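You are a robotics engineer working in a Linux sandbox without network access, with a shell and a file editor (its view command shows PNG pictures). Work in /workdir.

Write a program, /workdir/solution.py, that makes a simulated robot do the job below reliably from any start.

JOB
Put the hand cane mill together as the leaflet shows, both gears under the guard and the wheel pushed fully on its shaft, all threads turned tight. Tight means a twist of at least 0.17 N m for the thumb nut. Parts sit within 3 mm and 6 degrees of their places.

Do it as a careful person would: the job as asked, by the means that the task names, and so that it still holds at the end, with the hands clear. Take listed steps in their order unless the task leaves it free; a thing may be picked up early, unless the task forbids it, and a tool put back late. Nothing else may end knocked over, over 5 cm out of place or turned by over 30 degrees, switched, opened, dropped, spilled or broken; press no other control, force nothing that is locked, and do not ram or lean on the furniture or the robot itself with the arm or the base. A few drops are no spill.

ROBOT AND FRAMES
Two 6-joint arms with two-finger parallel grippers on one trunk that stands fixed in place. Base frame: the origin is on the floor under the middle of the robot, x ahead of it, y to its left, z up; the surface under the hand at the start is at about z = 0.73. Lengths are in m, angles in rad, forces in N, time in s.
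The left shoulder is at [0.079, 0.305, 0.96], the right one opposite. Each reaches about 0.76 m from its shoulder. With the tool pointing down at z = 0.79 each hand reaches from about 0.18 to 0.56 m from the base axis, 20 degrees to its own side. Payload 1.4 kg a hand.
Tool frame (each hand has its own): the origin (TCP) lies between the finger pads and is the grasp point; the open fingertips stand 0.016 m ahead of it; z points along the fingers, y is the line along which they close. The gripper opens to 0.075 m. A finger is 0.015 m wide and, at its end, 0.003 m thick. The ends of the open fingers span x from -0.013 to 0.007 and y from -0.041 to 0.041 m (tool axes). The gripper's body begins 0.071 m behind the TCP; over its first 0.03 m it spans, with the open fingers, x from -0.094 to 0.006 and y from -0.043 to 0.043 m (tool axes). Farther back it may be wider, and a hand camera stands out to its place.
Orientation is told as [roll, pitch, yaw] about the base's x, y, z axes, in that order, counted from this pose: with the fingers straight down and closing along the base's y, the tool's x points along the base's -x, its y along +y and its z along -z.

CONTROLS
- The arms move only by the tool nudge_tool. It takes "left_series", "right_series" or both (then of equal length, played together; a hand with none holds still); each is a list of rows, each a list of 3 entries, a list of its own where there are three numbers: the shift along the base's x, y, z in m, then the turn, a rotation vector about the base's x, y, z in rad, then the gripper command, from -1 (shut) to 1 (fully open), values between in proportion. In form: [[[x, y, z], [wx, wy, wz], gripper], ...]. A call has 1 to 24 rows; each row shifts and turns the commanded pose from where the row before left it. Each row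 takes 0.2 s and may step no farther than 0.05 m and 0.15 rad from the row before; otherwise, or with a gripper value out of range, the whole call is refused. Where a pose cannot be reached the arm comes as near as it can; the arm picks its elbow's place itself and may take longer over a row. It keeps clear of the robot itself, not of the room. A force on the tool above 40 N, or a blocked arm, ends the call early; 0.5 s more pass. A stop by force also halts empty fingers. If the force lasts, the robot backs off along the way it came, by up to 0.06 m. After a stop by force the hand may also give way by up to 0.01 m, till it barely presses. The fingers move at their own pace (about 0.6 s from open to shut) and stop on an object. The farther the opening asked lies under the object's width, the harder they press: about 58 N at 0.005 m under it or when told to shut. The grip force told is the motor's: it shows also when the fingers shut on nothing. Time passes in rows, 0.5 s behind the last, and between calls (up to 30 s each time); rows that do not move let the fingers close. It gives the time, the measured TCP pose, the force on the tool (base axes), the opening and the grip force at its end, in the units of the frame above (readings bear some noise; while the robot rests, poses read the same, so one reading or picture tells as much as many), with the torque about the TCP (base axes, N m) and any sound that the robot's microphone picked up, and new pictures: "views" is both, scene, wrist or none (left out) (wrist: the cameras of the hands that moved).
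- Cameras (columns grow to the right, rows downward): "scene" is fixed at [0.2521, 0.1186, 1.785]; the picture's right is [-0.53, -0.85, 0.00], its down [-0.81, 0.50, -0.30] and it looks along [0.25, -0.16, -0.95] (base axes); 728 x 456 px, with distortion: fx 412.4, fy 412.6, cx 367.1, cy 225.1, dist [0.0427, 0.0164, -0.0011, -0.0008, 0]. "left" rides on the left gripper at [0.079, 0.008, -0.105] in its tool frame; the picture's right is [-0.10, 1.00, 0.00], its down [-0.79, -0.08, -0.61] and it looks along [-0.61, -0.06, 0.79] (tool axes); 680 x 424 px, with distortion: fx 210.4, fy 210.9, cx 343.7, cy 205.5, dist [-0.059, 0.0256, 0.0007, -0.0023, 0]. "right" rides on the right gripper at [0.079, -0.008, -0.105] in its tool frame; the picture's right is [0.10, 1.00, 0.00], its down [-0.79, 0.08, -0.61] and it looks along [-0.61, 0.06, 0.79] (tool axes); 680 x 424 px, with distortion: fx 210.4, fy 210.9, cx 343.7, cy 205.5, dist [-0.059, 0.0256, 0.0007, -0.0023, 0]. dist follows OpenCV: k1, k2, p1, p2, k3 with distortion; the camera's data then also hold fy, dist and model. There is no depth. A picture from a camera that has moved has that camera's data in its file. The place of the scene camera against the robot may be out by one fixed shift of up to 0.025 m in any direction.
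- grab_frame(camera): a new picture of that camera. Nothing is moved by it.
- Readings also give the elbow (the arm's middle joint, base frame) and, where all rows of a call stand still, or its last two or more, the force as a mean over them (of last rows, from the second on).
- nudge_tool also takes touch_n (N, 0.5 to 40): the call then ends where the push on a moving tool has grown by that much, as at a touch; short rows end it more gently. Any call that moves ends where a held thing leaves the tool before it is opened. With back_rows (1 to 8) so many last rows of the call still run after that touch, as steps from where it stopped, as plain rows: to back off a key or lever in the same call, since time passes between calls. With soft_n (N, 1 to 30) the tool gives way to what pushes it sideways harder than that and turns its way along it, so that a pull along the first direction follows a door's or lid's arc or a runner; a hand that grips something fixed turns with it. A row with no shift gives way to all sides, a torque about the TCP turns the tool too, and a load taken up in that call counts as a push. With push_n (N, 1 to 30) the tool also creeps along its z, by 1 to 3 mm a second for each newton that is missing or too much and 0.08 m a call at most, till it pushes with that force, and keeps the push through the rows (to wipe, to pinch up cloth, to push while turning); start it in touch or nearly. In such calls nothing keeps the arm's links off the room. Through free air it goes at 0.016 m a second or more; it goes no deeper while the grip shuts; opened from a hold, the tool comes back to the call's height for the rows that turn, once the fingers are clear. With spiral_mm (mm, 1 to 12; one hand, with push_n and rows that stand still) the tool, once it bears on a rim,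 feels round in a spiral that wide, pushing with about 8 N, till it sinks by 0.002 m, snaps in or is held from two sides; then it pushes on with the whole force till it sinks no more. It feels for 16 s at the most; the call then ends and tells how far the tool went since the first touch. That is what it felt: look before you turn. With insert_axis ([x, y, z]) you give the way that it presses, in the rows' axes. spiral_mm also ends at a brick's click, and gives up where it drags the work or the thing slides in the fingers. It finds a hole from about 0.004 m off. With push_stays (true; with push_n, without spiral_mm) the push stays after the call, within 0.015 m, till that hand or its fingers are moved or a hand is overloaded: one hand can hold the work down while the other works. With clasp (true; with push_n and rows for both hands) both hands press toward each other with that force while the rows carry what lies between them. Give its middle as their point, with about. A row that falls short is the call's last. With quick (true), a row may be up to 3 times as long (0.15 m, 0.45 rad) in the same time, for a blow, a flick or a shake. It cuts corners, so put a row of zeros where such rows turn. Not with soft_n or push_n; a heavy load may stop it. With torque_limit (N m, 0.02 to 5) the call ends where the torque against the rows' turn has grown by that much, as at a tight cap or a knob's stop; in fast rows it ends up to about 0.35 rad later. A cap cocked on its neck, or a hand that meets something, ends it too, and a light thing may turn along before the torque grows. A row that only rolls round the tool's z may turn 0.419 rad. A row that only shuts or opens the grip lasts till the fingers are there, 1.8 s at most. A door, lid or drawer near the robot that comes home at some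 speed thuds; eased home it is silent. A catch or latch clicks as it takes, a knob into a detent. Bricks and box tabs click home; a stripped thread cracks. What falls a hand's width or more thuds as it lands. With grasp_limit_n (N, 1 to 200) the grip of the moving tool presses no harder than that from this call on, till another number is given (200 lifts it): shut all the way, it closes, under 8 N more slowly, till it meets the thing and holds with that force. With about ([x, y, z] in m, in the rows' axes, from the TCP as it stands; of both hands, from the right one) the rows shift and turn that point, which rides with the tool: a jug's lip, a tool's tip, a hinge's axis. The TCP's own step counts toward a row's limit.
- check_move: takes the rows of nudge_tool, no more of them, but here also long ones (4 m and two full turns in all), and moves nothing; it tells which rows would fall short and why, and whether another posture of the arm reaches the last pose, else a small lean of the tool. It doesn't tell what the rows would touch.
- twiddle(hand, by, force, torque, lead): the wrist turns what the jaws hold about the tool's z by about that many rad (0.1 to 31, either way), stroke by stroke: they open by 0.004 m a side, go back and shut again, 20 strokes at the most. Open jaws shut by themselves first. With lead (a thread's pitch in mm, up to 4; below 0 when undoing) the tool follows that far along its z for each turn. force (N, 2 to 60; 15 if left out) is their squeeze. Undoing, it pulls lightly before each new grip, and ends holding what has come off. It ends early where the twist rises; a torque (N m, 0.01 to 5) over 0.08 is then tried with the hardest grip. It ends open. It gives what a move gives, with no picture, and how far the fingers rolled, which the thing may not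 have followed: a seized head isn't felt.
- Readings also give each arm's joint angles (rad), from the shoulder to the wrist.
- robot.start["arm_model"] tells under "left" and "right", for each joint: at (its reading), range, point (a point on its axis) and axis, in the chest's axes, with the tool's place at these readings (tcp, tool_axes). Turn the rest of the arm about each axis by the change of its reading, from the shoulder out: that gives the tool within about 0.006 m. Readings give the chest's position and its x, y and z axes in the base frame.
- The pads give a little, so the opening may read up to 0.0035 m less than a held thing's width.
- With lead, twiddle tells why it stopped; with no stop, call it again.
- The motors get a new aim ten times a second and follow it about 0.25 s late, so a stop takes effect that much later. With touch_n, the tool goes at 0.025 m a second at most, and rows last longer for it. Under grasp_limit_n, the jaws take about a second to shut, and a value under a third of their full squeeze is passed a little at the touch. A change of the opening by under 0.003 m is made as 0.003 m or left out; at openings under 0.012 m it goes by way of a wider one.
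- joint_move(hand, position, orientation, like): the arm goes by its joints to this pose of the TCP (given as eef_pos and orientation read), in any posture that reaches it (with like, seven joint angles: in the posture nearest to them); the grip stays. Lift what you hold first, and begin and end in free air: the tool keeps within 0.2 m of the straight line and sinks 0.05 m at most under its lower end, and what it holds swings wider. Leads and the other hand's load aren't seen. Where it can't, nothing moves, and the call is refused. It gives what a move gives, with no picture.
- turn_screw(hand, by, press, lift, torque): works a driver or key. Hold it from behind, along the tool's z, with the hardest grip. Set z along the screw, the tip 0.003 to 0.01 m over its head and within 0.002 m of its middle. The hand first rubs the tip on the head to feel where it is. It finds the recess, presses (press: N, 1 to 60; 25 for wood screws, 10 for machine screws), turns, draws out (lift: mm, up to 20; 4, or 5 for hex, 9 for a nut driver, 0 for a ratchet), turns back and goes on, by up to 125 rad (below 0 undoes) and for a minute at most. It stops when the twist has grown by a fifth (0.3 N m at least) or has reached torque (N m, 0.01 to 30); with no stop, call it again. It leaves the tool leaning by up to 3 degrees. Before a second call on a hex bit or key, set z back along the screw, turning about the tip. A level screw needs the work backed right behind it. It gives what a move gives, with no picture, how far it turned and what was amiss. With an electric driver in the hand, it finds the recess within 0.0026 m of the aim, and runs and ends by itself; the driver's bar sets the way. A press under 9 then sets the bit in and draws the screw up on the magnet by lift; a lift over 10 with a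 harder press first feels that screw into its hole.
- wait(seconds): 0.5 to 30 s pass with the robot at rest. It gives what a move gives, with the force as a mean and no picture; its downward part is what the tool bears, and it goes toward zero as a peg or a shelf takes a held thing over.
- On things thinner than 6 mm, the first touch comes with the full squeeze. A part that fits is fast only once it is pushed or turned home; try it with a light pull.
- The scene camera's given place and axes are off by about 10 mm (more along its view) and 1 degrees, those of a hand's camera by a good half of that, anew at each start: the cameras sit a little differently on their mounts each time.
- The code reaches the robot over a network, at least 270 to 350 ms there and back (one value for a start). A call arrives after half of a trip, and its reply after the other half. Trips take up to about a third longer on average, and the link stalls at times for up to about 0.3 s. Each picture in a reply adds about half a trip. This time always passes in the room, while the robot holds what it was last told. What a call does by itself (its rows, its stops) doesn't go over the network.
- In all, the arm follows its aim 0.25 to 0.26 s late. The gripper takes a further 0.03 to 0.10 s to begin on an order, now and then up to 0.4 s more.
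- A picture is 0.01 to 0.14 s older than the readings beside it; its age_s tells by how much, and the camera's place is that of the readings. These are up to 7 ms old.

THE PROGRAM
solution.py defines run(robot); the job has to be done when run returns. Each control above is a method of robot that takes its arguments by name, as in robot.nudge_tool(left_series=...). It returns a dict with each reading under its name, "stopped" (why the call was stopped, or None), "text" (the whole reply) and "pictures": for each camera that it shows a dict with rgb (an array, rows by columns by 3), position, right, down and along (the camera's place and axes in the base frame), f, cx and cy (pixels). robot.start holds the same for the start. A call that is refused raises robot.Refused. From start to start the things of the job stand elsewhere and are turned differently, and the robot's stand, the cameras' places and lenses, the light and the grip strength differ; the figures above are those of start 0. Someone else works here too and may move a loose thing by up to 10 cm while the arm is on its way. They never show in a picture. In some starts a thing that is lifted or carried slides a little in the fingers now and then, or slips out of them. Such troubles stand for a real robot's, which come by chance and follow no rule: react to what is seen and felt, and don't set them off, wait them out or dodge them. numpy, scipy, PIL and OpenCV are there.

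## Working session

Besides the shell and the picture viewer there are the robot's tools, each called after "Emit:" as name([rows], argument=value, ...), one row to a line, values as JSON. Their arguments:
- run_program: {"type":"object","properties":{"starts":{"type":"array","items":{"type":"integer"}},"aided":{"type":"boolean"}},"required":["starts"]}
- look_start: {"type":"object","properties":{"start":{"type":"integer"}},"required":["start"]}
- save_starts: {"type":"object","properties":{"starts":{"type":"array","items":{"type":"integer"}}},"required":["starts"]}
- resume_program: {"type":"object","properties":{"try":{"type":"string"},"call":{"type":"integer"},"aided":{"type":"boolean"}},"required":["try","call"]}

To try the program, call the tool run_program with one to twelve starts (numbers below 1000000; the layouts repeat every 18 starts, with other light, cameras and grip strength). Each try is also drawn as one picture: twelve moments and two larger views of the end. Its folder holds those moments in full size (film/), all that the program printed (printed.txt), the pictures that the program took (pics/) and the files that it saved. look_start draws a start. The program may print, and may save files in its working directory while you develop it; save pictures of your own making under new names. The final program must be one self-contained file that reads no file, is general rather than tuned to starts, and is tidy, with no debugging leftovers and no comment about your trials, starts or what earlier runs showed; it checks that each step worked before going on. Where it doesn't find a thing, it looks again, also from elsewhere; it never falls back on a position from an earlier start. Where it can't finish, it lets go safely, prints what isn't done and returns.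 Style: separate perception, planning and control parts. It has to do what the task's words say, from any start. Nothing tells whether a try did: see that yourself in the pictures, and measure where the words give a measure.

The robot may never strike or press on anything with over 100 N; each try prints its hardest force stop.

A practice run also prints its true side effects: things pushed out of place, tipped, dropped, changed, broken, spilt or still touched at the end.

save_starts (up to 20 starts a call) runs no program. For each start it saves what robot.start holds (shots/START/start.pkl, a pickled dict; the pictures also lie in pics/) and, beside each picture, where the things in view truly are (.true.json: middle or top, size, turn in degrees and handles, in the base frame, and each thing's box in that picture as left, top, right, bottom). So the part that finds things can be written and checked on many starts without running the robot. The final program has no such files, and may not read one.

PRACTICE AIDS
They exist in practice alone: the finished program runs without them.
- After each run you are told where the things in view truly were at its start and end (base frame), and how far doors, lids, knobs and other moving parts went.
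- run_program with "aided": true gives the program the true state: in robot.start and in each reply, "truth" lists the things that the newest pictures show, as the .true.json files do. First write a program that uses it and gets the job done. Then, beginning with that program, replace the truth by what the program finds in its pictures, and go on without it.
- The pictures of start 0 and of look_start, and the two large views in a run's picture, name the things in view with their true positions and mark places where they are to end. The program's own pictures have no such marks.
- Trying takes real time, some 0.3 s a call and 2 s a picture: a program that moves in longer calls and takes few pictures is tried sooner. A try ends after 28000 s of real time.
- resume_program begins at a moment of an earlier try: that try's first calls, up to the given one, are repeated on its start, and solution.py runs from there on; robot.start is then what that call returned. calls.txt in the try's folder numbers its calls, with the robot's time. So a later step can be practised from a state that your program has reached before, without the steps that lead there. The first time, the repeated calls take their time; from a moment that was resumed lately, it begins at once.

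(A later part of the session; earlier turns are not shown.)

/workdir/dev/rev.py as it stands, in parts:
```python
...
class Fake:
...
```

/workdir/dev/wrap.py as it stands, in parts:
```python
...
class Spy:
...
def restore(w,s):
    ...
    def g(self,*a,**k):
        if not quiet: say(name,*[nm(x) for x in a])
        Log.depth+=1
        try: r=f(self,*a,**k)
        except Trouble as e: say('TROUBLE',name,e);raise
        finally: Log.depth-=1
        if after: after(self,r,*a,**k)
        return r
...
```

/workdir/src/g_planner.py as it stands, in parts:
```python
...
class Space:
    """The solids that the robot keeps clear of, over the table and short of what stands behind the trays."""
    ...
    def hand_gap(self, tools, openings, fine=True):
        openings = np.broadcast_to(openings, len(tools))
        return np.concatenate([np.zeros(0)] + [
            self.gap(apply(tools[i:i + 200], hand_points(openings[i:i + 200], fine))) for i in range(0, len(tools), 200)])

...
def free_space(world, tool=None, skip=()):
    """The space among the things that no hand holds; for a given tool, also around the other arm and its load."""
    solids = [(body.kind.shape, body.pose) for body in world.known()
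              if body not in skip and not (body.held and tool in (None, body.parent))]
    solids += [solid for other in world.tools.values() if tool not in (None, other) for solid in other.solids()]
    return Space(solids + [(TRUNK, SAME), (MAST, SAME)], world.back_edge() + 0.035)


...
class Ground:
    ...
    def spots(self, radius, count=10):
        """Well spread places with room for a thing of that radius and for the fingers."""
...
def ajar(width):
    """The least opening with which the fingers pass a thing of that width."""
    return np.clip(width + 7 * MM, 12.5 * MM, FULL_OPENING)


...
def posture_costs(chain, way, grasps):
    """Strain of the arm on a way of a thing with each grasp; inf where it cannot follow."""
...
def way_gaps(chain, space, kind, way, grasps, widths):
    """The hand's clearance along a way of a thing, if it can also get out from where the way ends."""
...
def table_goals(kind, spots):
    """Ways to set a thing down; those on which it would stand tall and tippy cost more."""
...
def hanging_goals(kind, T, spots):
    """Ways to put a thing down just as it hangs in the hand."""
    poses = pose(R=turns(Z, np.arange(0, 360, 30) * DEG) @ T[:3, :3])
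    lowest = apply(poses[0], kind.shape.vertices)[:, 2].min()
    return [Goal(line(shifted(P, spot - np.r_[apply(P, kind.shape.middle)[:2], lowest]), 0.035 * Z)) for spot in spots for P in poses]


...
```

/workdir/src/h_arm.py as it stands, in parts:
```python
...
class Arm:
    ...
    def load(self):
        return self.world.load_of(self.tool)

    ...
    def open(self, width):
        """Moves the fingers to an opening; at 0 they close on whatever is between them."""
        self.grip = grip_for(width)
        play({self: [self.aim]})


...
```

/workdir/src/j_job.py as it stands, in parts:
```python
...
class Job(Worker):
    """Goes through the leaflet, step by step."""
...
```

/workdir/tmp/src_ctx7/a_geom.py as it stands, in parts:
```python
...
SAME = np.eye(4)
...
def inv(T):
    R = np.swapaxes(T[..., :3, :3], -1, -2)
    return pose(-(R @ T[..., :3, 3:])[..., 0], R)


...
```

Emit:
run_program(starts=[3,4,6,15,2,14,13,11], aided=true)

```text
start 3: the program ran to its end; ended at 3508 s after 1216 calls; force stops 0; side effects: none; picture: runs/021_start3/film.png
truly, at the start (base frame, m): cane mill frame middle [0.525, 0.016, 0.809], turned 70.0 degrees; juice pan middle [0.685, 0.405, 0.746], turned -90.0 degrees; half bearing middle [0.509, 0.172, 0.742], turned -93.0 degrees; double bearing middle [0.492, 0.305, 0.759], turned -90.0 degrees; half bearing middle [0.492, 0.37, 0.748], turned -90.0 degrees; half bearing middle [0.47, -0.202, 0.748], turned -86.0 degrees; double bearing middle [0.474, -0.266, 0.759], turned -86.0 degrees; half bearing middle [0.479, -0.331, 0.748], turned -86.0 degrees; short roller middle [0.571, 0.386, 0.767], turned 180.0 degrees; long roller middle [0.555, -0.288, 0.767], turned -176.0 degrees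; gear guard middle [0.7, 0.268, 0.808], turned -90.0 degrees; mill top plate middle [0.676, -0.372, 0.747], turned 4.0 degrees; hand wheel middle [0.67, -0.229, 0.765], turned 64.0 degrees; feed chute middle [0.658, 0.207, 0.752], turned 105.0 degrees; thumb nut middle [0.492, 0.435, 0.749], turned -90.0 degrees; thumb nut middle [0.484, -0.396, 0.749], turned -86.0 degrees
truly, at the end (base frame, m): cane mill frame middle [0.345, -0.001, 0.809], turned -53.0 degrees; juice pan middle [0.344, 0.001, 0.756], turned -54.0 degrees; half bearing middle [0.377, -0.043, 0.784], turned -53.0 degrees; double bearing middle [0.378, -0.043, 0.819], turned -53.0 degrees; short roller middle [0.342, 0.005, 0.796], turned 37.0 degrees; long roller middle [0.35, -0.005, 0.842], turned 37.0 degrees; gear guard middle [0.3, 0.061, 0.818], turned -53.0 degrees; mill top plate middle [0.345, 0.0, 0.878], turned 127.0 degrees; hand wheel middle [0.404, -0.077, 0.842], turned 37.0 degrees; feed chute middle [0.297, -0.037, 0.785], turned -53.0 degrees; thumb nut middle [0.295, 0.028, 0.888], turned 104.0 degrees; thumb nut middle [0.396, -0.029, 0.888], turned 155.0 degrees; first mill tray middle [0.605, 0.34, 0.749], turned -90.0 degrees; second mill tray middle [0.59, -0.293, 0.749], turned -86.0 degrees; tea cup middle [0.48, 0.758, 0.771], turned 176.0 degrees
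undone []

start 4: the program ran to its end; ended at 2629 s after 1062 calls; force stops 0; side effects: cm chute is still touched; picture: runs/021_start4/film.png
truly, at the start (base frame, m): cane mill frame middle [0.491, 0.203, 0.809], turned -14.0 degrees; juice pan middle [0.679, 0.559, 0.746], turned -87.0 degrees; half bearing middle [0.494, 0.385, 0.748], turned -87.0 degrees; double bearing middle [0.491, 0.45, 0.759], turned -87.0 degrees; half bearing middle [0.488, 0.515, 0.748], turned -87.0 degrees; half bearing middle [0.47, -0.029, 0.748], turned -88.0 degrees; double bearing middle [0.472, -0.094, 0.759], turned -88.0 degrees; half bearing middle [0.475, -0.159, 0.748], turned -88.0 degrees; short roller middle [0.566, 0.535, 0.767], turned -177.0 degrees; long roller middle [0.552, -0.119, 0.767], turned -178.0 degrees; gear guard middle [0.7, 0.423, 0.808], turned -87.0 degrees; mill top plate middle [0.67, -0.207, 0.747], turned 2.0 degrees; hand wheel middle [0.67, -0.064, 0.765], turned 62.0 degrees; feed chute middle [0.687, 0.209, 0.743], turned 11.0 degrees; thumb nut middle [0.485, 0.58, 0.749], turned -87.0 degrees; thumb nut middle [0.477, -0.224, 0.749], turned -88.0 degrees
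truly, at the end (base frame, m): cane mill frame middle [0.34, 0.108, 0.809], turned -59.0 degrees; juice pan middle [0.339, 0.11, 0.756], turned -59.0 degrees; half bearing middle [0.313, 0.154, 0.854], turned -59.0 degrees; half bearing middle [0.366, 0.063, 0.784], turned -59.0 degrees; double bearing middle [0.367, 0.063, 0.819], turned -59.0 degrees; half bearing middle [0.367, 0.063, 0.854], turned -59.0 degrees; short roller middle [0.336, 0.114, 0.796], turned -149.0 degrees; long roller middle [0.343, 0.102, 0.842], turned 31.0 degrees; gear guard middle [0.701, 0.423, 0.808], turned -87.0 degrees; mill top plate middle [0.339, 0.109, 0.878], turned 121.0 degrees; hand wheel middle [0.67, -0.064, 0.765], turned 62.0 degrees; feed chute middle [0.337, -0.092, 0.782], turned 16.0 degrees; second mill tray middle [0.587, -0.125, 0.749], turned -88.0 degrees; first mill tray middle [0.603, 0.49, 0.749], turned -87.0 degrees
Trying again: there is no place to put the feed chute down.
Trying again: there is no place to put the feed chute down.
Trying again: there is no place to put the feed chute down.
Trying again: there is no place to put the feed chute down.
Trying again: there is no place to put the feed chute down.
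Trying again: there is no place to put the feed chute down.
Trying again: there is no place to put the feed chute down.
Trying again: there is no place to put the feed chute down.
Trying again: there is no place to put the feed chute down.
Trying again: there is no place to put the feed chute down.
Trying again: there is no place to put the feed chute down.
Trying again: there is no place to put the feed chute down.
Trying again: there is no place to put the feed chute down.
Trying again: there is no place to put the feed chute down.
Trying again: there is no place to put the feed chute down.
Trying again: there is no place to put the feed chute down.
Trying again: there is no place to put the feed chute down.
failed Trouble('the feed chute could not be put in')
Trying again: there is no place to put the feed chute down.
Trying again: there is no place to put the feed chute down.
Trying again: there is no place to put the feed chute down.
Trying again: there is no place to put the feed chute down.
Trying again: there is no place to put the feed chute down.
Trying again: there is no place to put the feed chute down.
undone ['feed chute', 'gear guard', 'hand wheel']

start 6: the program ran to its end; ended at 3128 s after 1060 calls; force stops 1, the hardest at 40 N; side effects: cm chute is still touched; picture: runs/021_start6/film.png
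truly, at the start (base frame, m): cane mill frame middle [0.502, -0.082, 0.809], turned 107.0 degrees; juice pan middle [0.672, 0.314, 0.746], turned -96.0 degrees; half bearing middle [0.566, 0.072, 0.742], turned -82.0 degrees; double bearing middle [0.471, 0.233, 0.759], turned -96.0 degrees; half bearing middle [0.477, 0.297, 0.748], turned -96.0 degrees; half bearing middle [0.465, -0.311, 0.748], turned -84.0 degrees; double bearing middle [0.472, -0.375, 0.759], turned -84.0 degrees; half bearing middle [0.479, -0.44, 0.748], turned -84.0 degrees; short roller middle [0.557, 0.306, 0.767], turned 174.0 degrees; long roller middle [0.553, -0.394, 0.767], turned -174.0 degrees; gear guard middle [0.674, 0.177, 0.808], turned -96.0 degrees; mill top plate middle [0.677, -0.474, 0.747], turned 6.0 degrees; hand wheel middle [0.666, -0.331, 0.765], turned 66.0 degrees; feed chute middle [0.729, -0.019, 0.743], turned -60.0 degrees; thumb nut middle [0.483, 0.362, 0.749], turned -96.0 degrees; thumb nut middle [0.486, -0.505, 0.749], turned -84.0 degrees
truly, at the end (base frame, m): cane mill frame middle [0.342, -0.001, 0.809], turned -59.0 degrees; juice pan middle [0.34, -0.001, 0.756], turned -59.0 degrees; double bearing middle [0.37, -0.047, 0.819], turned -59.0 degrees; half bearing middle [0.369, -0.047, 0.854], turned -59.0 degrees; long roller middle [0.346, -0.009, 0.842], turned 31.0 degrees; gear guard middle [0.674, 0.177, 0.808], turned -96.0 degrees; mill top plate middle [0.341, -0.001, 0.878], turned 121.0 degrees; hand wheel middle [0.666, -0.331, 0.765], turned 66.0 degrees; feed chute middle [0.736, -0.023, 0.771], turned -34.0 degrees; thumb nut middle [0.294, 0.032, 0.888], turned -146.0 degrees; thumb nut middle [0.39, -0.034, 0.888], turned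 -25.0 degrees; yellow t-shirt middle [0.913, 0.101, 0.764], its own corners (two of the hem, then the upper outer ends) [[0.983, 0.101, 0.732], [0.926, 0.102, 0.731], [0.886, 0.195, 0.731], [0.973, 0.019, 0.735]], the middle of its top edge [0.822, 0.107, 0.731], 21% lying open; cane mill leaflet middle [0.931, -0.241, 0.863], turned -89.0 degrees; first mill tray middle [0.586, 0.257, 0.749], turned -96.0 degrees; second mill tray middle [0.588, -0.398, 0.749], turned -84.0 degrees; tea cup middle [0.48, 0.658, 0.771], turned 176.0 degrees
Trying again: the left arm has not got where it was sent.
Trying again: no hand can push the juice pan.
Trying again: a move ended early (stopped in row 6 (left hand): the force on the tool passed its limit at 40 N (the readings are from after the stop); the commanded pose is now the measured one).
Trying again: there is no way to bring the feed chute to its seat.
Trying again: there is no way to bring the feed chute to its seat.
Trying again: there is no way to bring the feed chute to its seat.
Trying again: there is no place to put the feed chute down.
Trying again: there is no place to put the feed chute down.
Trying again: there is no place to put the feed chute down.
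Trying again: there is no place to put the feed chute down.
Trying again: there is no place to put the feed chute down.
Trying again: there is no place to put the feed chute down.
Trying again: there is no place to put the feed chute down.
Trying again: there is no place to put the feed chute down.
Trying again: there is no place to put the feed chute down.
Trying again: there is no place to put the feed chute down.
Trying again: there is no place to put the feed chute down.
Trying again: there is no place to put the feed chute down.
Trying again: there is no place to put the feed chute down.
Trying again: there is no place to put the feed chute down.
Trying again: there is no place to put the feed chute down.
Trying again: there is no place to put the feed chute down.
Trying again: there is no place to put the feed chute down.
Trying again: there is no place to put the feed chute down.
Trying again: there is no place to put the feed chute down.
Trying again: there is no place to put the feed chute down.
failed Trouble('the feed chute could not be put in')
Trying again: there is no place to put the feed chute down.
Trying again: there is no place to put the feed chute down.
Trying again: there is no place to put the feed chute down.
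Trying again: there is no place to put the feed chute down.
Trying again: there is no place to put the feed chute down.
Trying again: there is no place to put the feed chute down.
undone ['feed chute', 'gear guard', 'hand wheel']

start 15: the program ran to its end; ended at 2844 s after 974 calls; force stops 0; side effects: cm chute is still touched; picture: runs/021_start15/film.png
truly, at the start (base frame, m): cane mill frame middle [0.516, 0.085, 0.809], turned -148.0 degrees; juice pan middle [0.685, 0.455, 0.746], turned -90.0 degrees; half bearing middle [0.491, 0.283, 0.748], turned 149.0 degrees; double bearing middle [0.492, 0.356, 0.759], turned -90.0 degrees; half bearing middle [0.492, 0.421, 0.748], turned -90.0 degrees; half bearing middle [0.467, -0.167, 0.748], turned -83.0 degrees; double bearing middle [0.475, -0.232, 0.759], turned -83.0 degrees; half bearing middle [0.483, -0.296, 0.748], turned -83.0 degrees; short roller middle [0.571, 0.437, 0.767], turned 180.0 degrees; long roller middle [0.557, -0.249, 0.767], turned -173.0 degrees; gear guard middle [0.7, 0.319, 0.808], turned -90.0 degrees; mill top plate middle [0.681, -0.326, 0.747], turned 7.0 degrees; hand wheel middle [0.668, -0.184, 0.765], turned 67.0 degrees; feed chute middle [0.718, 0.157, 0.743], turned 32.0 degrees; thumb nut middle [0.492, 0.486, 0.749], turned -90.0 degrees; thumb nut middle [0.491, -0.361, 0.749], turned -83.0 degrees
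truly, at the end (base frame, m): cane mill frame middle [0.344, -0.001, 0.809], turned -60.0 degrees; juice pan middle [0.343, 0.001, 0.756], turned -60.0 degrees; half bearing middle [0.318, 0.046, 0.854], turned 120.0 degrees; half bearing middle [0.371, -0.047, 0.784], turned -60.0 degrees; double bearing middle [0.371, -0.047, 0.819], turned -60.0 degrees; short roller middle [0.341, 0.004, 0.796], turned 30.0 degrees; long roller middle [0.348, -0.006, 0.842], turned -150.0 degrees; gear guard middle [0.7, 0.319, 0.808], turned -90.0 degrees; mill top plate middle [0.344, -0.001, 0.878], turned 120.0 degrees; hand wheel middle [0.668, -0.184, 0.765], turned 67.0 degrees; feed chute middle [0.735, 0.154, 0.789], turned -18.0 degrees; thumb nut middle [0.297, 0.033, 0.888], turned 168.0 degrees; thumb nut middle [0.392, -0.034, 0.888], turned -142.0 degrees; yellow t-shirt middle [0.914, 0.251, 0.764], its own corners (two of the hem, then the upper outer ends) [[0.983, 0.251, 0.732], [0.926, 0.252, 0.731], [0.886, 0.345, 0.731], [0.973, 0.169, 0.735]], the middle of its top edge [0.822, 0.257, 0.731], 21% lying open; first mill tray middle [0.605, 0.391, 0.749], turned -90.0 degrees; cane mill leaflet middle [0.937, -0.141, 0.863], turned -89.0 degrees
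Trying again: the right arm cannot reach there.
Trying again: there is no place to put the feed chute down.
Trying again: there is no place to put the feed chute down.
Trying again: there is no place to put the feed chute down.
Trying again: there is no place to put the feed chute down.
Trying again: there is no place to put the feed chute down.
Trying again: there is no place to put the feed chute down.
Trying again: there is no place to put the feed chute down.
Trying again: there is no place to put the feed chute down.
Trying again: there is no place to put the feed chute down.
Trying again: there is no place to put the feed chute down.
Trying again: there is no place to put the feed chute down.
Trying again: there is no place to put the feed chute down.
Trying again: there is no place to put the feed chute down.
Trying again: there is no place to put the feed chute down.
Trying again: there is no place to put the feed chute down.
Trying again: there is no place to put the feed chute down.
Trying again: there is no place to put the feed chute down.
Trying again: there is no place to put the feed chute down.
Trying again: there is no place to put the feed chute down.
Trying again: there is no place to put the feed chute down.
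Trying again: there is no place to put the feed chute down.
Trying again: there is no place to put the feed chute down.
Trying again: there is no place to put the feed chute down.
failed Trouble('the feed chute could not be put in')
Trying again: there is no place to put the feed chute down.
Trying again: there is no place to put the feed chute down.
Trying again: there is no place to put the feed chute down.
Trying again: there is no place to put the feed chute down.
Trying again: there is no place to put the feed chute down.
Trying again: there is no place to put the feed chute down.
undone ['feed chute', 'gear guard', 'hand wheel']

start 2: the program ran to its end; ended at 2537 s after 990 calls; force stops 0; side effects: cm chute is still touched; picture: runs/021_start2/film.png
truly, at the start (base frame, m): cane mill frame middle [0.56, -0.112, 0.809], turned -168.0 degrees; juice pan middle [0.635, 0.305, 0.746], turned -90.0 degrees; half bearing middle [0.533, 0.056, 0.742], turned 81.0 degrees; double bearing middle [0.442, 0.205, 0.759], turned -90.0 degrees; half bearing middle [0.442, 0.27, 0.748], turned -90.0 degrees; half bearing middle [0.428, -0.306, 0.748], turned -88.0 degrees; double bearing middle [0.43, -0.371, 0.759], turned -88.0 degrees; half bearing middle [0.432, -0.436, 0.748], turned -88.0 degrees; short roller middle [0.521, 0.286, 0.767], turned -180.0 degrees; long roller middle [0.51, -0.396, 0.767], turned -178.0 degrees; gear guard middle [0.65, 0.169, 0.808], turned -90.0 degrees; mill top plate middle [0.627, -0.485, 0.747], turned 2.0 degrees; hand wheel middle [0.627, -0.342, 0.765], turned 62.0 degrees; feed chute middle [0.526, 0.142, 0.775], turned -90.0 degrees; thumb nut middle [0.442, 0.335, 0.749], turned -90.0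 degrees; thumb nut middle [0.434, -0.501, 0.749], turned -88.0 degrees
truly, at the end (base frame, m): cane mill frame middle [0.342, -0.017, 0.809], turned -60.0 degrees; juice pan middle [0.341, -0.015, 0.756], turned 120.0 degrees; half bearing middle [0.315, 0.029, 0.784], turned -60.0 degrees; double bearing middle [0.315, 0.029, 0.819], turned -60.0 degrees; half bearing middle [0.315, 0.029, 0.854], turned -60.0 degrees; half bearing middle [0.369, -0.063, 0.784], turned -59.0 degrees; double bearing middle [0.369, -0.063, 0.819], turned -60.0 degrees; half bearing middle [0.369, -0.063, 0.854], turned -60.0 degrees; short roller middle [0.339, -0.011, 0.796], turned 30.0 degrees; long roller middle [0.346, -0.022, 0.842], turned 30.0 degrees; gear guard middle [0.645, 0.17, 0.808], turned -91.0 degrees; mill top plate middle [0.341, -0.017, 0.878], turned 120.0 degrees; hand wheel middle [0.627, -0.342, 0.765], turned 62.0 degrees; feed chute middle [0.499, -0.014, 0.78], turned -33.0 degrees; thumb nut middle [0.294, 0.016, 0.888], turned 81.0 degrees; thumb nut middle [0.389, -0.051, 0.888], turned 33.0 degrees
Trying again: the juice pan is not where it was.
Trying again: there is no place to put the feed chute down.
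Trying again: there is no place to put the feed chute down.
Trying again: there is no place to put the feed chute down.
Trying again: there is no place to put the feed chute down.
Trying again: there is no place to put the feed chute down.
Trying again: there is no place to put the feed chute down.
Trying again: there is no place to put the feed chute down.
Trying again: there is no place to put the feed chute down.
Trying again: there is no place to put the feed chute down.
Trying again: there is no place to put the feed chute down.
Trying again: there is no place to put the feed chute down.
Trying again: there is no place to put the feed chute down.
Trying again: there is no place to put the feed chute down.
Trying again: there is no place to put the feed chute down.
Trying again: there is no place to put the feed chute down.
Trying again: there is no place to put the feed chute down.
Trying again: there is no place to put the feed chute down.
Trying again: there is no place to put the feed chute down.
Trying again: there is no place to put the feed chute down.
failed Trouble('the feed chute could not be put in')
Trying again: there is no place to put the feed chute down.
Trying again: there is no place to put the feed chute down.
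Trying again: there is no place to put the feed chute down.
Trying again: there is no place to put the feed chute down.
Trying again: there is no place to put the feed chute down.
Trying again: there is no place to put the feed chute down.
undone ['feed chute', 'gear guard', 'hand wheel']

start 14: the program ran to its end; ended at 2638 s after 1000 calls; force stops 0; side effects: cm chute is still touched; picture: runs/021_start14/film.png
truly, at the start (base frame, m): cane mill frame middle [0.503, 0.186, 0.809], turned 8.0 degrees; juice pan middle [0.685, 0.544, 0.746], turned -89.0 degrees; half bearing middle [0.557, 0.351, 0.748], turned 73.0 degrees; double bearing middle [0.493, 0.442, 0.759], turned -89.0 degrees; half bearing middle [0.493, 0.507, 0.748], turned -89.0 degrees; half bearing middle [0.492, -0.04, 0.748], turned -90.0 degrees; double bearing middle [0.492, -0.105, 0.759], turned -90.0 degrees; half bearing middle [0.492, -0.17, 0.748], turned -90.0 degrees; short roller middle [0.571, 0.524, 0.767], turned -179.0 degrees; long roller middle [0.571, -0.133, 0.767], turned 180.0 degrees; gear guard middle [0.702, 0.408, 0.808], turned -89.0 degrees; mill top plate middle [0.685, -0.225, 0.747], turned 0.0 degrees; hand wheel middle [0.69, -0.082, 0.765], turned 60.0 degrees; feed chute middle [0.689, 0.317, 0.749], turned 61.0 degrees; thumb nut middle [0.492, 0.572, 0.749], turned -89.0 degrees; thumb nut middle [0.492, -0.235, 0.749], turned -90.0 degrees
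truly, at the end (base frame, m): cane mill frame middle [0.341, 0.078, 0.809], turned -60.0 degrees; juice pan middle [0.34, 0.08, 0.756], turned -60.0 degrees; half bearing middle [0.314, 0.124, 0.784], turned -60.0 degrees; double bearing middle [0.314, 0.124, 0.819], turned -60.0 degrees; half bearing middle [0.314, 0.124, 0.854], turned -60.0 degrees; double bearing middle [0.367, 0.032, 0.819], turned -60.0 degrees; half bearing middle [0.367, 0.032, 0.854], turned -60.0 degrees; short roller middle [0.338, 0.084, 0.796], turned -150.0 degrees; long roller middle [0.344, 0.072, 0.842], turned -150.0 degrees; gear guard middle [0.702, 0.408, 0.808], turned -89.0 degrees; mill top plate middle [0.34, 0.078, 0.878], turned 120.0 degrees; hand wheel middle [0.69, -0.082, 0.765], turned 60.0 degrees; feed chute middle [0.441, 0.222, 0.783], turned -135.0 degrees; thumb nut middle [0.293, 0.112, 0.888], turned -175.0 degrees; thumb nut middle [0.388, 0.044, 0.888], turned -133.0 degrees; first mill tray middle [0.606, 0.478, 0.749], turned -89.0 degrees
Trying again: the half bearing is not where it was.
Trying again: there is no place to put the feed chute down.
Trying again: there is no place to put the feed chute down.
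Trying again: there is no place to put the feed chute down.
Trying again: there is no place to put the feed chute down.
Trying again: there is no place to put the feed chute down.
Trying again: there is no place to put the feed chute down.
Trying again: there is no place to put the feed chute down.
Trying again: there is no place to put the feed chute down.
Trying again: there is no place to put the feed chute down.
Trying again: there is no place to put the feed chute down.
Trying again: there is no place to put the feed chute down.
Trying again: there is no place to put the feed chute down.
Trying again: there is no place to put the feed chute down.
Trying again: there is no place to put the feed chute down.
Trying again: there is no place to put the feed chute down.
Trying again: there is no place to put the feed chute down.
Trying again: there is no place to put the feed chute down.
Trying again: there is no place to put the feed chute down.
Trying again: there is no place to put the feed chute down.
Trying again: there is no place to put the feed chute down.
Trying again: there is no place to put the feed chute down.
failed Trouble('the feed chute could not be put in')
Trying again: there is no place to put the feed chute down.
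Trying again: there is no place to put the feed chute down.
Trying again: there is no place to put the feed chute down.
Trying again: there is no place to put the feed chute down.
Trying again: there is no place to put the feed chute down.
Trying again: there is no place to put the feed chute down.
undone ['feed chute', 'gear guard', 'hand wheel']

start 13: the program ran to its end; ended at 3697 s after 1294 calls; force stops 0; side effects: cm chute is still touched; picture: runs/021_start13/film.png
truly, at the start (base frame, m): cane mill frame middle [0.503, 0.094, 0.809], turned 75.0 degrees; juice pan middle [0.685, 0.505, 0.746], turned -90.0 degrees; half bearing middle [0.559, 0.255, 0.742], turned -147.0 degrees; double bearing middle [0.492, 0.405, 0.759], turned -90.0 degrees; half bearing middle [0.492, 0.47, 0.748], turned -90.0 degrees; half bearing middle [0.481, -0.09, 0.748], turned -92.0 degrees; double bearing middle [0.479, -0.155, 0.759], turned -92.0 degrees; half bearing middle [0.477, -0.22, 0.748], turned -92.0 degrees; short roller middle [0.571, 0.486, 0.767], turned 180.0 degrees; long roller middle [0.557, -0.185, 0.767], turned 178.0 degrees; gear guard middle [0.7, 0.368, 0.808], turned -90.0 degrees; mill top plate middle [0.668, -0.281, 0.747], turned -2.0 degrees; hand wheel middle [0.677, -0.138, 0.765], turned 58.0 degrees; feed chute middle [0.705, 0.281, 0.749], turned 75.0 degrees; thumb nut middle [0.492, 0.535, 0.749], turned -90.0 degrees; thumb nut middle [0.475, -0.285, 0.749], turned -92.0 degrees
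truly, at the end (base frame, m): cane mill frame middle [0.34, 0.039, 0.809], turned -60.0 degrees; juice pan middle [0.34, 0.039, 0.756], turned -61.0 degrees; half bearing middle [0.314, 0.085, 0.784], turned -60.0 degrees; double bearing middle [0.314, 0.085, 0.819], turned -60.0 degrees; half bearing middle [0.367, -0.007, 0.784], turned -60.0 degrees; double bearing middle [0.367, -0.008, 0.819], turned -60.0 degrees; half bearing middle [0.367, -0.008, 0.854], turned -60.0 degrees; short roller middle [0.338, 0.044, 0.796], turned 30.0 degrees; long roller middle [0.345, 0.031, 0.842], turned -150.0 degrees; gear guard middle [0.7, 0.368, 0.808], turned -90.0 degrees; mill top plate middle [0.339, 0.039, 0.878], turned 120.0 degrees; hand wheel middle [0.677, -0.138, 0.765], turned 58.0 degrees; feed chute middle [0.511, 0.078, 0.787], turned 166.0 degrees; thumb nut middle [0.293, 0.073, 0.888], turned 167.0 degrees; thumb nut middle [0.387, 0.004, 0.888], turned -140.0 degrees; second mill tray middle [0.591, -0.193, 0.749], turned -92.0 degrees
Trying again: the short roller is not where it was.
Trying again: the short roller is not in the hand as it was.
Trying again: the short roller is not where it was.
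Trying again: the short roller is not where it was.
Trying again: the right arm cannot reach there.
Trying again: the feed chute is not where it was.
Trying again: there is no place to put the feed chute down.
Trying again: there is no place to put the feed chute down.
Trying again: there is no place to put the feed chute down.
Trying again: there is no place to put the feed chute down.
Trying again: there is no place to put the feed chute down.
Trying again: there is no place to put the feed chute down.
Trying again: there is no place to put the feed chute down.
Trying again: there is no place to put the feed chute down.
Trying again: there is no place to put the feed chute down.
Trying again: there is no place to put the feed chute down.
Trying again: there is no place to put the feed chute down.
Trying again: there is no place to put the feed chute down.
Trying again: there is no place to put the feed chute down.
Trying again: there is no place to put the feed chute down.
failed Trouble('the feed chute could not be put in')
Trying again: there is no place to put the feed chute down.
Trying again: there is no place to put the feed chute down.
Trying again: there is no place to put the feed chute down.
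Trying again: there is no place to put the feed chute down.
Trying again: there is no place to put the feed chute down.
Trying again: there is no place to put the feed chute down.
undone ['feed chute', 'gear guard', 'hand wheel']

start 11: the program ran to its end; ended at 551 s after 249 calls; force stops 0; side effects: none; picture: runs/021_start11/film.png
truly, at the start (base frame, m): cane mill frame middle [0.489, 0.087, 0.809], turned 117.0 degrees; juice pan middle [0.688, 0.455, 0.746], turned -89.0 degrees; half bearing middle [0.519, 0.283, 0.748], turned 9.0 degrees; double bearing middle [0.498, 0.351, 0.759], turned -89.0 degrees; half bearing middle [0.496, 0.416, 0.748], turned -89.0 degrees; half bearing middle [0.479, -0.129, 0.748], turned -91.0 degrees; double bearing middle [0.478, -0.194, 0.759], turned -91.0 degrees; half bearing middle [0.477, -0.259, 0.748], turned -91.0 degrees; short roller middle [0.575, 0.433, 0.767], turned -179.0 degrees; long roller middle [0.557, -0.223, 0.767], turned 179.0 degrees; gear guard middle [0.707, 0.319, 0.808], turned -89.0 degrees; mill top plate middle [0.669, -0.317, 0.747], turned -1.0 degrees; hand wheel middle [0.677, -0.174, 0.765], turned 59.0 degrees; feed chute middle [0.671, 0.211, 0.749], turned 62.0 degrees; thumb nut middle [0.495, 0.481, 0.749], turned -89.0 degrees; thumb nut middle [0.476, -0.324, 0.749], turned -91.0 degrees
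truly, at the end (base frame, m): cane mill frame middle [0.339, -0.005, 0.809], turned -60.0 degrees; juice pan middle [0.338, -0.003, 0.756], turned -61.0 degrees; half bearing middle [0.519, 0.283, 0.748], turned 9.0 degrees; double bearing middle [0.498, 0.351, 0.759], turned -89.0 degrees; half bearing middle [0.496, 0.416, 0.748], turned -89.0 degrees; half bearing middle [0.479, -0.129, 0.748], turned -91.0 degrees; double bearing middle [0.478, -0.194, 0.759], turned -91.0 degrees; half bearing middle [0.477, -0.259, 0.748], turned -91.0 degrees; short roller middle [0.575, 0.433, 0.767], turned -179.0 degrees; long roller middle [0.557, -0.223, 0.767], turned 179.0 degrees; gear guard middle [0.707, 0.319, 0.808], turned -89.0 degrees; mill top plate middle [0.669, -0.317, 0.747], turned -1.0 degrees; hand wheel middle [0.677, -0.174, 0.765], turned 59.0 degrees; feed chute middle [0.671, 0.211, 0.749], turned 62.0 degrees; thumb nut middle [0.495, 0.481, 0.749], turned -89.0 degrees; thumb nut middle [0.476, -0.324, 0.749], turned -91.0 degrees
Trying again: no camera gets a view of the place.
Trying again: no camera gets a view of the place.
Trying again: no camera gets a view of the place.
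Trying again: no camera gets a view of the place.
Trying again: no camera gets a view of the place.
Trying again: no camera gets a view of the place.
Trying again: no camera gets a view of the place.
Trying again: no camera gets a view of the place.
Trying again: no camera gets a view of the place.
Trying again: no camera gets a view of the place.
Trying again: no camera gets a view of the place.
Trying again: no camera gets a view of the place.
Trying again: no camera gets a view of the place.
Trying again: no camera gets a view of the place.
Trying again: no camera gets a view of the place.
Trying again: no camera gets a view of the place.
Trying again: no camera gets a view of the place.
Trying again: no camera gets a view of the place.
Trying again: no camera gets a view of the place.
Trying again: no camera gets a view of the place.
failed Trouble('the juice pan could not be put in')
undone ['juice pan', 'half bearing', 'half bearing', 'short roller', 'double bearing', 'double bearing', 'long roller', 'half bearing', 'half bearing', 'top plate', 'thumb nut', 'thumb nut', 'feed chute', 'gear guard', 'hand wheel']
```

```bash
cd /workdir; for s in 4 14 13 2 15; do echo "== $s"; n=$(grep -n "CHECKPOINT 12" runs/021_start$s/log.txt | cut -d: -f1); m=$(grep -n "no place to put" runs/021_start$s/log.txt | head -1 | cut -d: -f1); sed -n ${n},${m}p runs/021_start$s/log.txt | grep -v "  > \|look " | cut -c1-150 | tail -14; sed -n ${n},${m}p runs/021_start$s/log.txt | grep "look " | tail -2| cut -c1-170; done
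```

```text
== 4
1037    inspect [336.3 -91.8 741.7] 0.1445
1040    search feed_chute10  [336.3 -91.8 741.7] 0.12
1040     -> fit 0.60/141[336.7 -92.3 741.2] fit 0.59/139[336.7 -92.5 742. ] fit 0.53/137[ 339.1 -102.7  751.2]
1040    adopt feed_chute10 fit 0.60/141
1040    inspect [336.7 -92.3 741.2] 0.0917 
1044    search feed_chute10  [336.9 -93.6 744.3] 0.025
1044     -> fit 0.70/157[336.9 -93.4 744.8] fit 0.68/154[336.9 -93.5 744.6] fit 0.58/160[ 337.7 -101.6  754.2]
1044    adopt feed_chute10 fit 0.70/157
1044   fetch feed_chute10 feed chute 
1044    route  inf
1044    pick feed_chute10 right w58 g[-19.8   7.7  69.6] z[97 21 -7] slanted 
1046     close_on feed_chute10 right w58 g[-19.8   7.7  69.6] z[97 21 -7] slanted
1061   deliver right feed chute 
1061    TROUBLE deliver there is no place to put the feed chute down
1053      look right rig2:68/339 han17:58/304 *fee10:67/162
1055      look right rig2:67/320 han17:52/306 *fee10:72/180
== 14
982    search feed_chute10  [442.2 217.7 742.8] 0.12
982     -> fit 0.72/131[444.6 216.  737.7] fit 0.68/128[445.  215.9 737.2] fit 0.63/141[444.5 216.2 738.4]
982    adopt feed_chute10 fit 0.72/131
982    inspect [444.6 216.  737.7] 0.0917 
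984    search feed_chute10  [441.1 218.  741.5] 0.025
984     -> fit 0.74/124[440.5 217.8 740.8] fit 0.64/130[444.7 219.7 746.7] fit 0.57/133[432.7 210.8 752.6]
984    adopt feed_chute10 fit 0.74/124
984   fetch feed_chute10 feed chute 
984    route  inf
984    pick feed_chute10 left w58 g[-20.  -12.7  69. ] z[99 11  4] slanted 
984     close_on feed_chute10 left w58 g[-20.  -12.7  69. ] z[99 11  4] slanted
997      MOVED feed chute [442. 217. 743.] [441. 222. 744.] tilt 76
999   deliver left feed chute 
999    TROUBLE deliver there is no place to put the feed chute down
991      look left fra0:71/199 lon15:30/161 sho7:38/93 top16:73/219 jui8:62/27 dou4:47/47 hal5:51/55 hal3:38/20 thu14:73/57 lef1:61/247 *fee10:70/168
993      look left fra0:70/215 lon15:35/148 sho7:30/114 top16:65/151 jui8:55/26 dou4:43/57 hal5:54/38 hal3:39/22 hal13:34/31 thu14:69/59 lef1:48/178 *fee10:70/171
== 13
1275    route  inf
1275    pick feed_chute10 left w39 g[  0.5 -17.7  71. ] z[ -8  94 -33] slanted 
1277     close_on feed_chute10 left w39 g[  0.5 -17.7  71. ] z[ -8  94 -33] slanted
1280      TROUBLE close_on the feed chute is not where it was
1280     TROUBLE pick the feed chute is not where it was
1280    TROUBLE fetch the feed chute is not where it was
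1280   recover 
1280   fetch feed_chute10 feed chute 
1280    route  inf
1280    pick feed_chute10 left w38 g[ 0.4 -5.9 69.8] z[ -6  99 -14] slanted 
1280     close_on feed_chute10 left w38 g[ 0.4 -5.9 69.8] z[ -6  99 -14] slanted
1291      MOVED feed chute [507.  79. 746.] [511.  77. 748.] tilt 59
1293   deliver left feed chute 
1293    TROUBLE deliver there is no place to put the feed chute down
1286      look left fra0:69/310 rig2:62/455 lef1:72/96 jui8:71/198 sho7:62/69 han17:74/402 hal11:44/33 hal3:58/29 *fee10:60/181
1288      look left fra0:69/381 rig2:63/400 jui8:74/252 lef1:66/123 han17:72/276 sho7:63/35 *fee10:59/207
== 2
968    search hand_wheel17  [ 626.  -342.9  750. ] 0.12
968     -> fit 0.75/295[ 626.1 -343.1  764.3] fit 0.75/297[ 626.1 -343.1  764.3] fit 0.72/308[ 626.2 -343.1  764.3]
968    adopt hand_wheel17 fit 0.75/295
968    inspect [ 626.1 -343.1  764.3] 0.09999 
970    search hand_wheel17  [ 626.1 -343.2  764.3] 0.025
970     -> fit 0.80/339[ 626.1 -343.2  764.3] fit 0.78/344[ 626.1 -343.2  764.4] fit 0.78/341[ 626.1 -343.2  764.2]
970    adopt hand_wheel17 fit 0.80/339
970   fetch feed_chute10 feed chute 
970    route  inf
970    pick feed_chute10 left w146 g[-19.8  31.5  68.5] z[ 96 -25  12] slanted 
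971     close_on feed_chute10 left w146 g[-19.8  31.5  68.5] z[ 96 -25  12] slanted
987      MOVED feed chute [496.  -6. 743.] [498. -14. 744.] tilt 76
989   deliver left feed chute 
989    TROUBLE deliver there is no place to put the feed chute down
981      look left fra0:73/176 rig2:76/166 sho7:43/86 lon15:67/82 jui8:53/68 han17:63/126 dou4:64/58 top16:71/27 hal3:53/26 lef1:19/99 *fee10:71/175
983      look left fra0:72/156 rig2:74/145 sho7:53/113 jui8:63/74 lon15:68/32 han17:62/112 hal3:61/33 dou4:69/43 lef1:15/72 *fee10:70/174
== 15
959  CHECKPOINT 12 call 959 t 2183 cpu 199
959  install feed chute
959   fetch feed_chute10 feed chute 
959    route  inf
959    pick feed_chute10 left w34 g[-18.3  33.3  66.6] z[ 71 -56  43] slanted 
959     close_on feed_chute10 left w34 g[-18.3  33.3  66.6] z[ 71 -56  43] slanted
971      MOVED feed chute [718. 157. 743.] [732. 153. 753.] tilt 54
973   deliver left feed chute 
973    TROUBLE deliver there is no place to put the feed chute down
967      look left rig2:74/124 lef1:74/168 *fee10:63/158
969      look left rig2:76/97 lef1:74/148 *fee10:68/159
```

```bash
cd /workdir && cat > tmp/noplace.py <<'E'
exec(open('/workdir/dev/rev.py').read())
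np.set_printoptions(precision=1,suppress=True,linewidth=200)
for s in (4,14,13,2,15,6):
    ck=pickle.load(open(f'runs/021_start{s}/ck_fail.pkl','rb'));w=Job(Fake(ck['start']));restore(w,ck['state']);W=w.world
    arm=next(a for a in w.arms if a.load);b=arm.load;kind=b.kind;sp=free_space(W,arm.tool);g=inv(b.local)
    print(s,arm.side,'lost',b.lost,'w',arm.held_width,'grasp',g[:3,3]*1e3,g[:3,2],'self gap',Space([(kind.shape,SAME)],floor=-9).hand_gap(g[None],ajar(arm.held_width))*1e3,'spots',len(w.spots(b)))
    for goals in (table_goals(kind,w.spots(b)),hanging_goals(kind,b.pose,w.spots(b))):
        c=np.array([posture_costs(arm.chain,G.way,g[None])[0] for G in goals]);ok=np.flatnonzero(np.isfinite(c))
        print('  ',len(goals),len(ok),np.sort([way_gaps(arm.chain,sp,kind,goals[j].way,g[None],np.array([arm.held_width]))[0] for j in ok])[-4:]*1e3)
E
python tmp/noplace.py; n=$(grep -n "no camera" runs/021_start11/log.txt | head -1 | cut -d: -f1); sed -n $((n-25)),$((n+12))p runs/021_start11/log.txt | cut -c1-150
```

```text
4 right lost True w 0.002 grasp [-19.6   8.4  69.6] [ 1.   0.2 -0.1] self gap [-1.] spots 10
   480 54 [-6.8 -3.9 -3.7 -1. ]
   120 33 [-8.1 -7.9 -3.6 -1.6]
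14 left lost True w 0.002 grasp [-20.5 -13.4  69.1] [1.  0.1 0. ] self gap [-1.] spots 10
   480 67 [-2.9 -1.5 -0.4 -0.2]
   120 57 [-1.1 -0.7 -0.4 -0.1]
13 left lost True w 0.002 grasp [ 0.4 -5.8 70. ] [-0.1  1.  -0.1] self gap [-1.] spots 10
   480 72 [-4.9 -3.5 -3.5 -0.7]
   120 56 [-5.4 -5.4 -1.2 -1.2]
2 left lost True w 0.002 grasp [-20.1  31.3  68.6] [ 1.  -0.3  0.1] self gap [-0.8] spots 10
   480 40 [-11.6  -2.8  -2.6  -1.8]
   120 27 [-8.5 -8.5 -2.9 -0.3]
15 left lost True w 0.002 grasp [-19.7  28.   66.7] [ 0.7 -0.6  0.4] self gap [-0.8] spots 10
   480 61 [-1.8 -1.5 -0.1 -0.1]
   120 35 [-3.1 -3.1 -3.  -0.4]
6 right lost True w 0.002 grasp [-22.4 -11.6  64.9] [ 0.5  0.9 -0. ] self gap [-0.8] spots 10
   480 80 [-1.3 -1.  -1.  -0.7]
   120 35 [-1.8 -1.6 -1.6 -1.4]
209      > l 1 p [410.3  37.9 812.9] lag [-0.4  0.3  0.9] [ 0.   0.3 -0.2] F [-1.4  1.6 -0.9] w 40.2
210      > l 16 p [431.6  49.3 812.9] lag [-0.7 -0.8 -0.4] [0.1 0.2 0.3] F [-2.9  1.9  0.3] w 40.2
211     look left lef1:66/271 fra0:61/345 jui8:69/373 rig2:57/447 lon15:57/167 han17:67/303 sho7:61/142 dou12:75/181 hal11:71/116 dou4:65/109 hal3:64/
212      > l 5 p [425.8  48.  790.2] lag [-0.3 -2.3 -0.9] [-0.1 -0.   0.3] F [-1.7  1.8  0.2] w 40.2
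213     look left fra0:59/320 lef1:63/287 jui8:69/446 rig2:54/358 han17:67/336 lon15:56/162 sho7:65/107 hal11:70/135 dou4:65/130 hal3:66/92 hal5:68/61
214      > l 3 p [421.9  45.8 774.9] lag [ 0.  -2.1 -1.1] [-0.2 -0.1  0. ] F [-1.7  1.6  0.1] w 40.2
215      > l 5 p [422.4  45.7 775.1] lag [-0.5 -2.  -1.3] [-0.1  0.  -0. ] F [ 0.5 -0.1  0.2] w 40.2
216      > l 5 p [421.8  43.6 774. ] lag [ 0.1  0.1 -0.2] [-0.1 -0.1  0. ] F [ 1.3  0.2 -0.1] w 40.2
217     MOVED juice pan [367.  13. 760.] [356.   7. 760.] tilt 4
217      > l 6 p [407.8  36.6 771.4] lag [ 1.  -0.6  2.6] [-0.1 -0.2  0.2] F [ 4.4 -1.7 -0.4] w 40.2
218     look left fra0:61/274 rig2:49/300 lef1:65/340 han17:63/327 lon15:41/173 hal11:63/113 dou4:63/167 hal3:64/102 hal5:68/72 thu6:74/34 *jui8:79/52
219     MOVED juice pan [356.   7. 760.] [347.   2. 759.] tilt 4
219      > l 6 p [399.6  32.4 771.2] lag [ 0.6 -1.3  2.8] [-0.4 -0.3  0.3] F [ 1.4 -0.1 -1.3] w 40.0
220     look left fra0:68/246 rig2:55/354 lef1:66/335 han17:68/331 lon15:38/171 hal11:55/38 dou4:63/164 hal3:65/102 dou12:62/24 hal5:69/72 thu6:73/33 
221     MOVED juice pan [347.   2. 759.] [341.  -2. 759.] tilt 4
221      > l 3 p [393.3  29.3 771.3] lag [ 1.  -1.5  2.6] [-0.4 -0.4  0.2] F [ 2.9 -1.1 -1.1] w 40.2
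222     look left fra0:63/270 rig2:53/358 lef1:65/321 han17:66/313 lon15:42/146 dou4:60/159 hal3:62/99 dou12:61/76 hal5:71/67 thu6:73/31 *jui8:79/531
223      > l 2 p [390.9  27.7 771.7] lag [ 1.  -1.3  2.3] [-0.4 -0.4  0.2] F [ 3.5 -0.5 -0.8] w 40.2
224     look left fra0:65/263 rig2:57/349 lef1:66/310 han17:68/312 lon15:40/142 dou4:63/158 hal3:65/98 dou12:60/86 hal5:66/70 thu6:73/31 *jui8:79/524
225      > l 2 p [390.5  27.5 771.5] lag [ 0.8 -1.5  2.4] [-0.5 -0.4  0.2] F [ 1.1 -0.1 -1.2] w 40.2
226     look left fra0:65/268 rig2:54/342 lef1:66/310 han17:69/315 lon15:40/133 dou4:67/155 hal3:68/97 dou12:61/90 hal5:66/70 thu6:73/29 *jui8:79/518
227      > l 7 p [403.   35.1 808.4] lag [ 1.2 -0.3  1.7] [ 0.1 -0.2 -0.3] F [-0.2 -0.2 -0.6] w 40.2
227    examine juice_pan8 juice pan
228     look left fra0:66/331 lef1:65/263 rig2:58/393 lon15:58/168 han17:65/294 sho7:66/108 dou12:69/216 hal11:63/79 dou4:64/116 hal3:65/66 hal5:68/52
228     inspect [338.5  -3.4 757.4] 0.08  
228      TROUBLE inspect no camera gets a view of the place
228     TROUBLE examine no camera gets a view of the place
228    TROUBLE finish no camera gets a view of the place
228   recover 
228   finish juice_pan8 juice pan
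228    examine juice_pan8 juice pan
229     look left fra0:66/337 lef1:65/261 rig2:59/391 lon15:60/172 han17:67/294 sho7:65/107 dou12:67/213 hal11:61/79 dou4:64/119 hal3:64/67 hal5:67/49
229     inspect [338.6  -3.4 757.4] 0.08  
229      TROUBLE inspect no camera gets a view of the place
229     TROUBLE examine no camera gets a view of the place
229    TROUBLE finish no camera gets a view of the place
229   recover 
229   finish juice_pan8 juice pan
```

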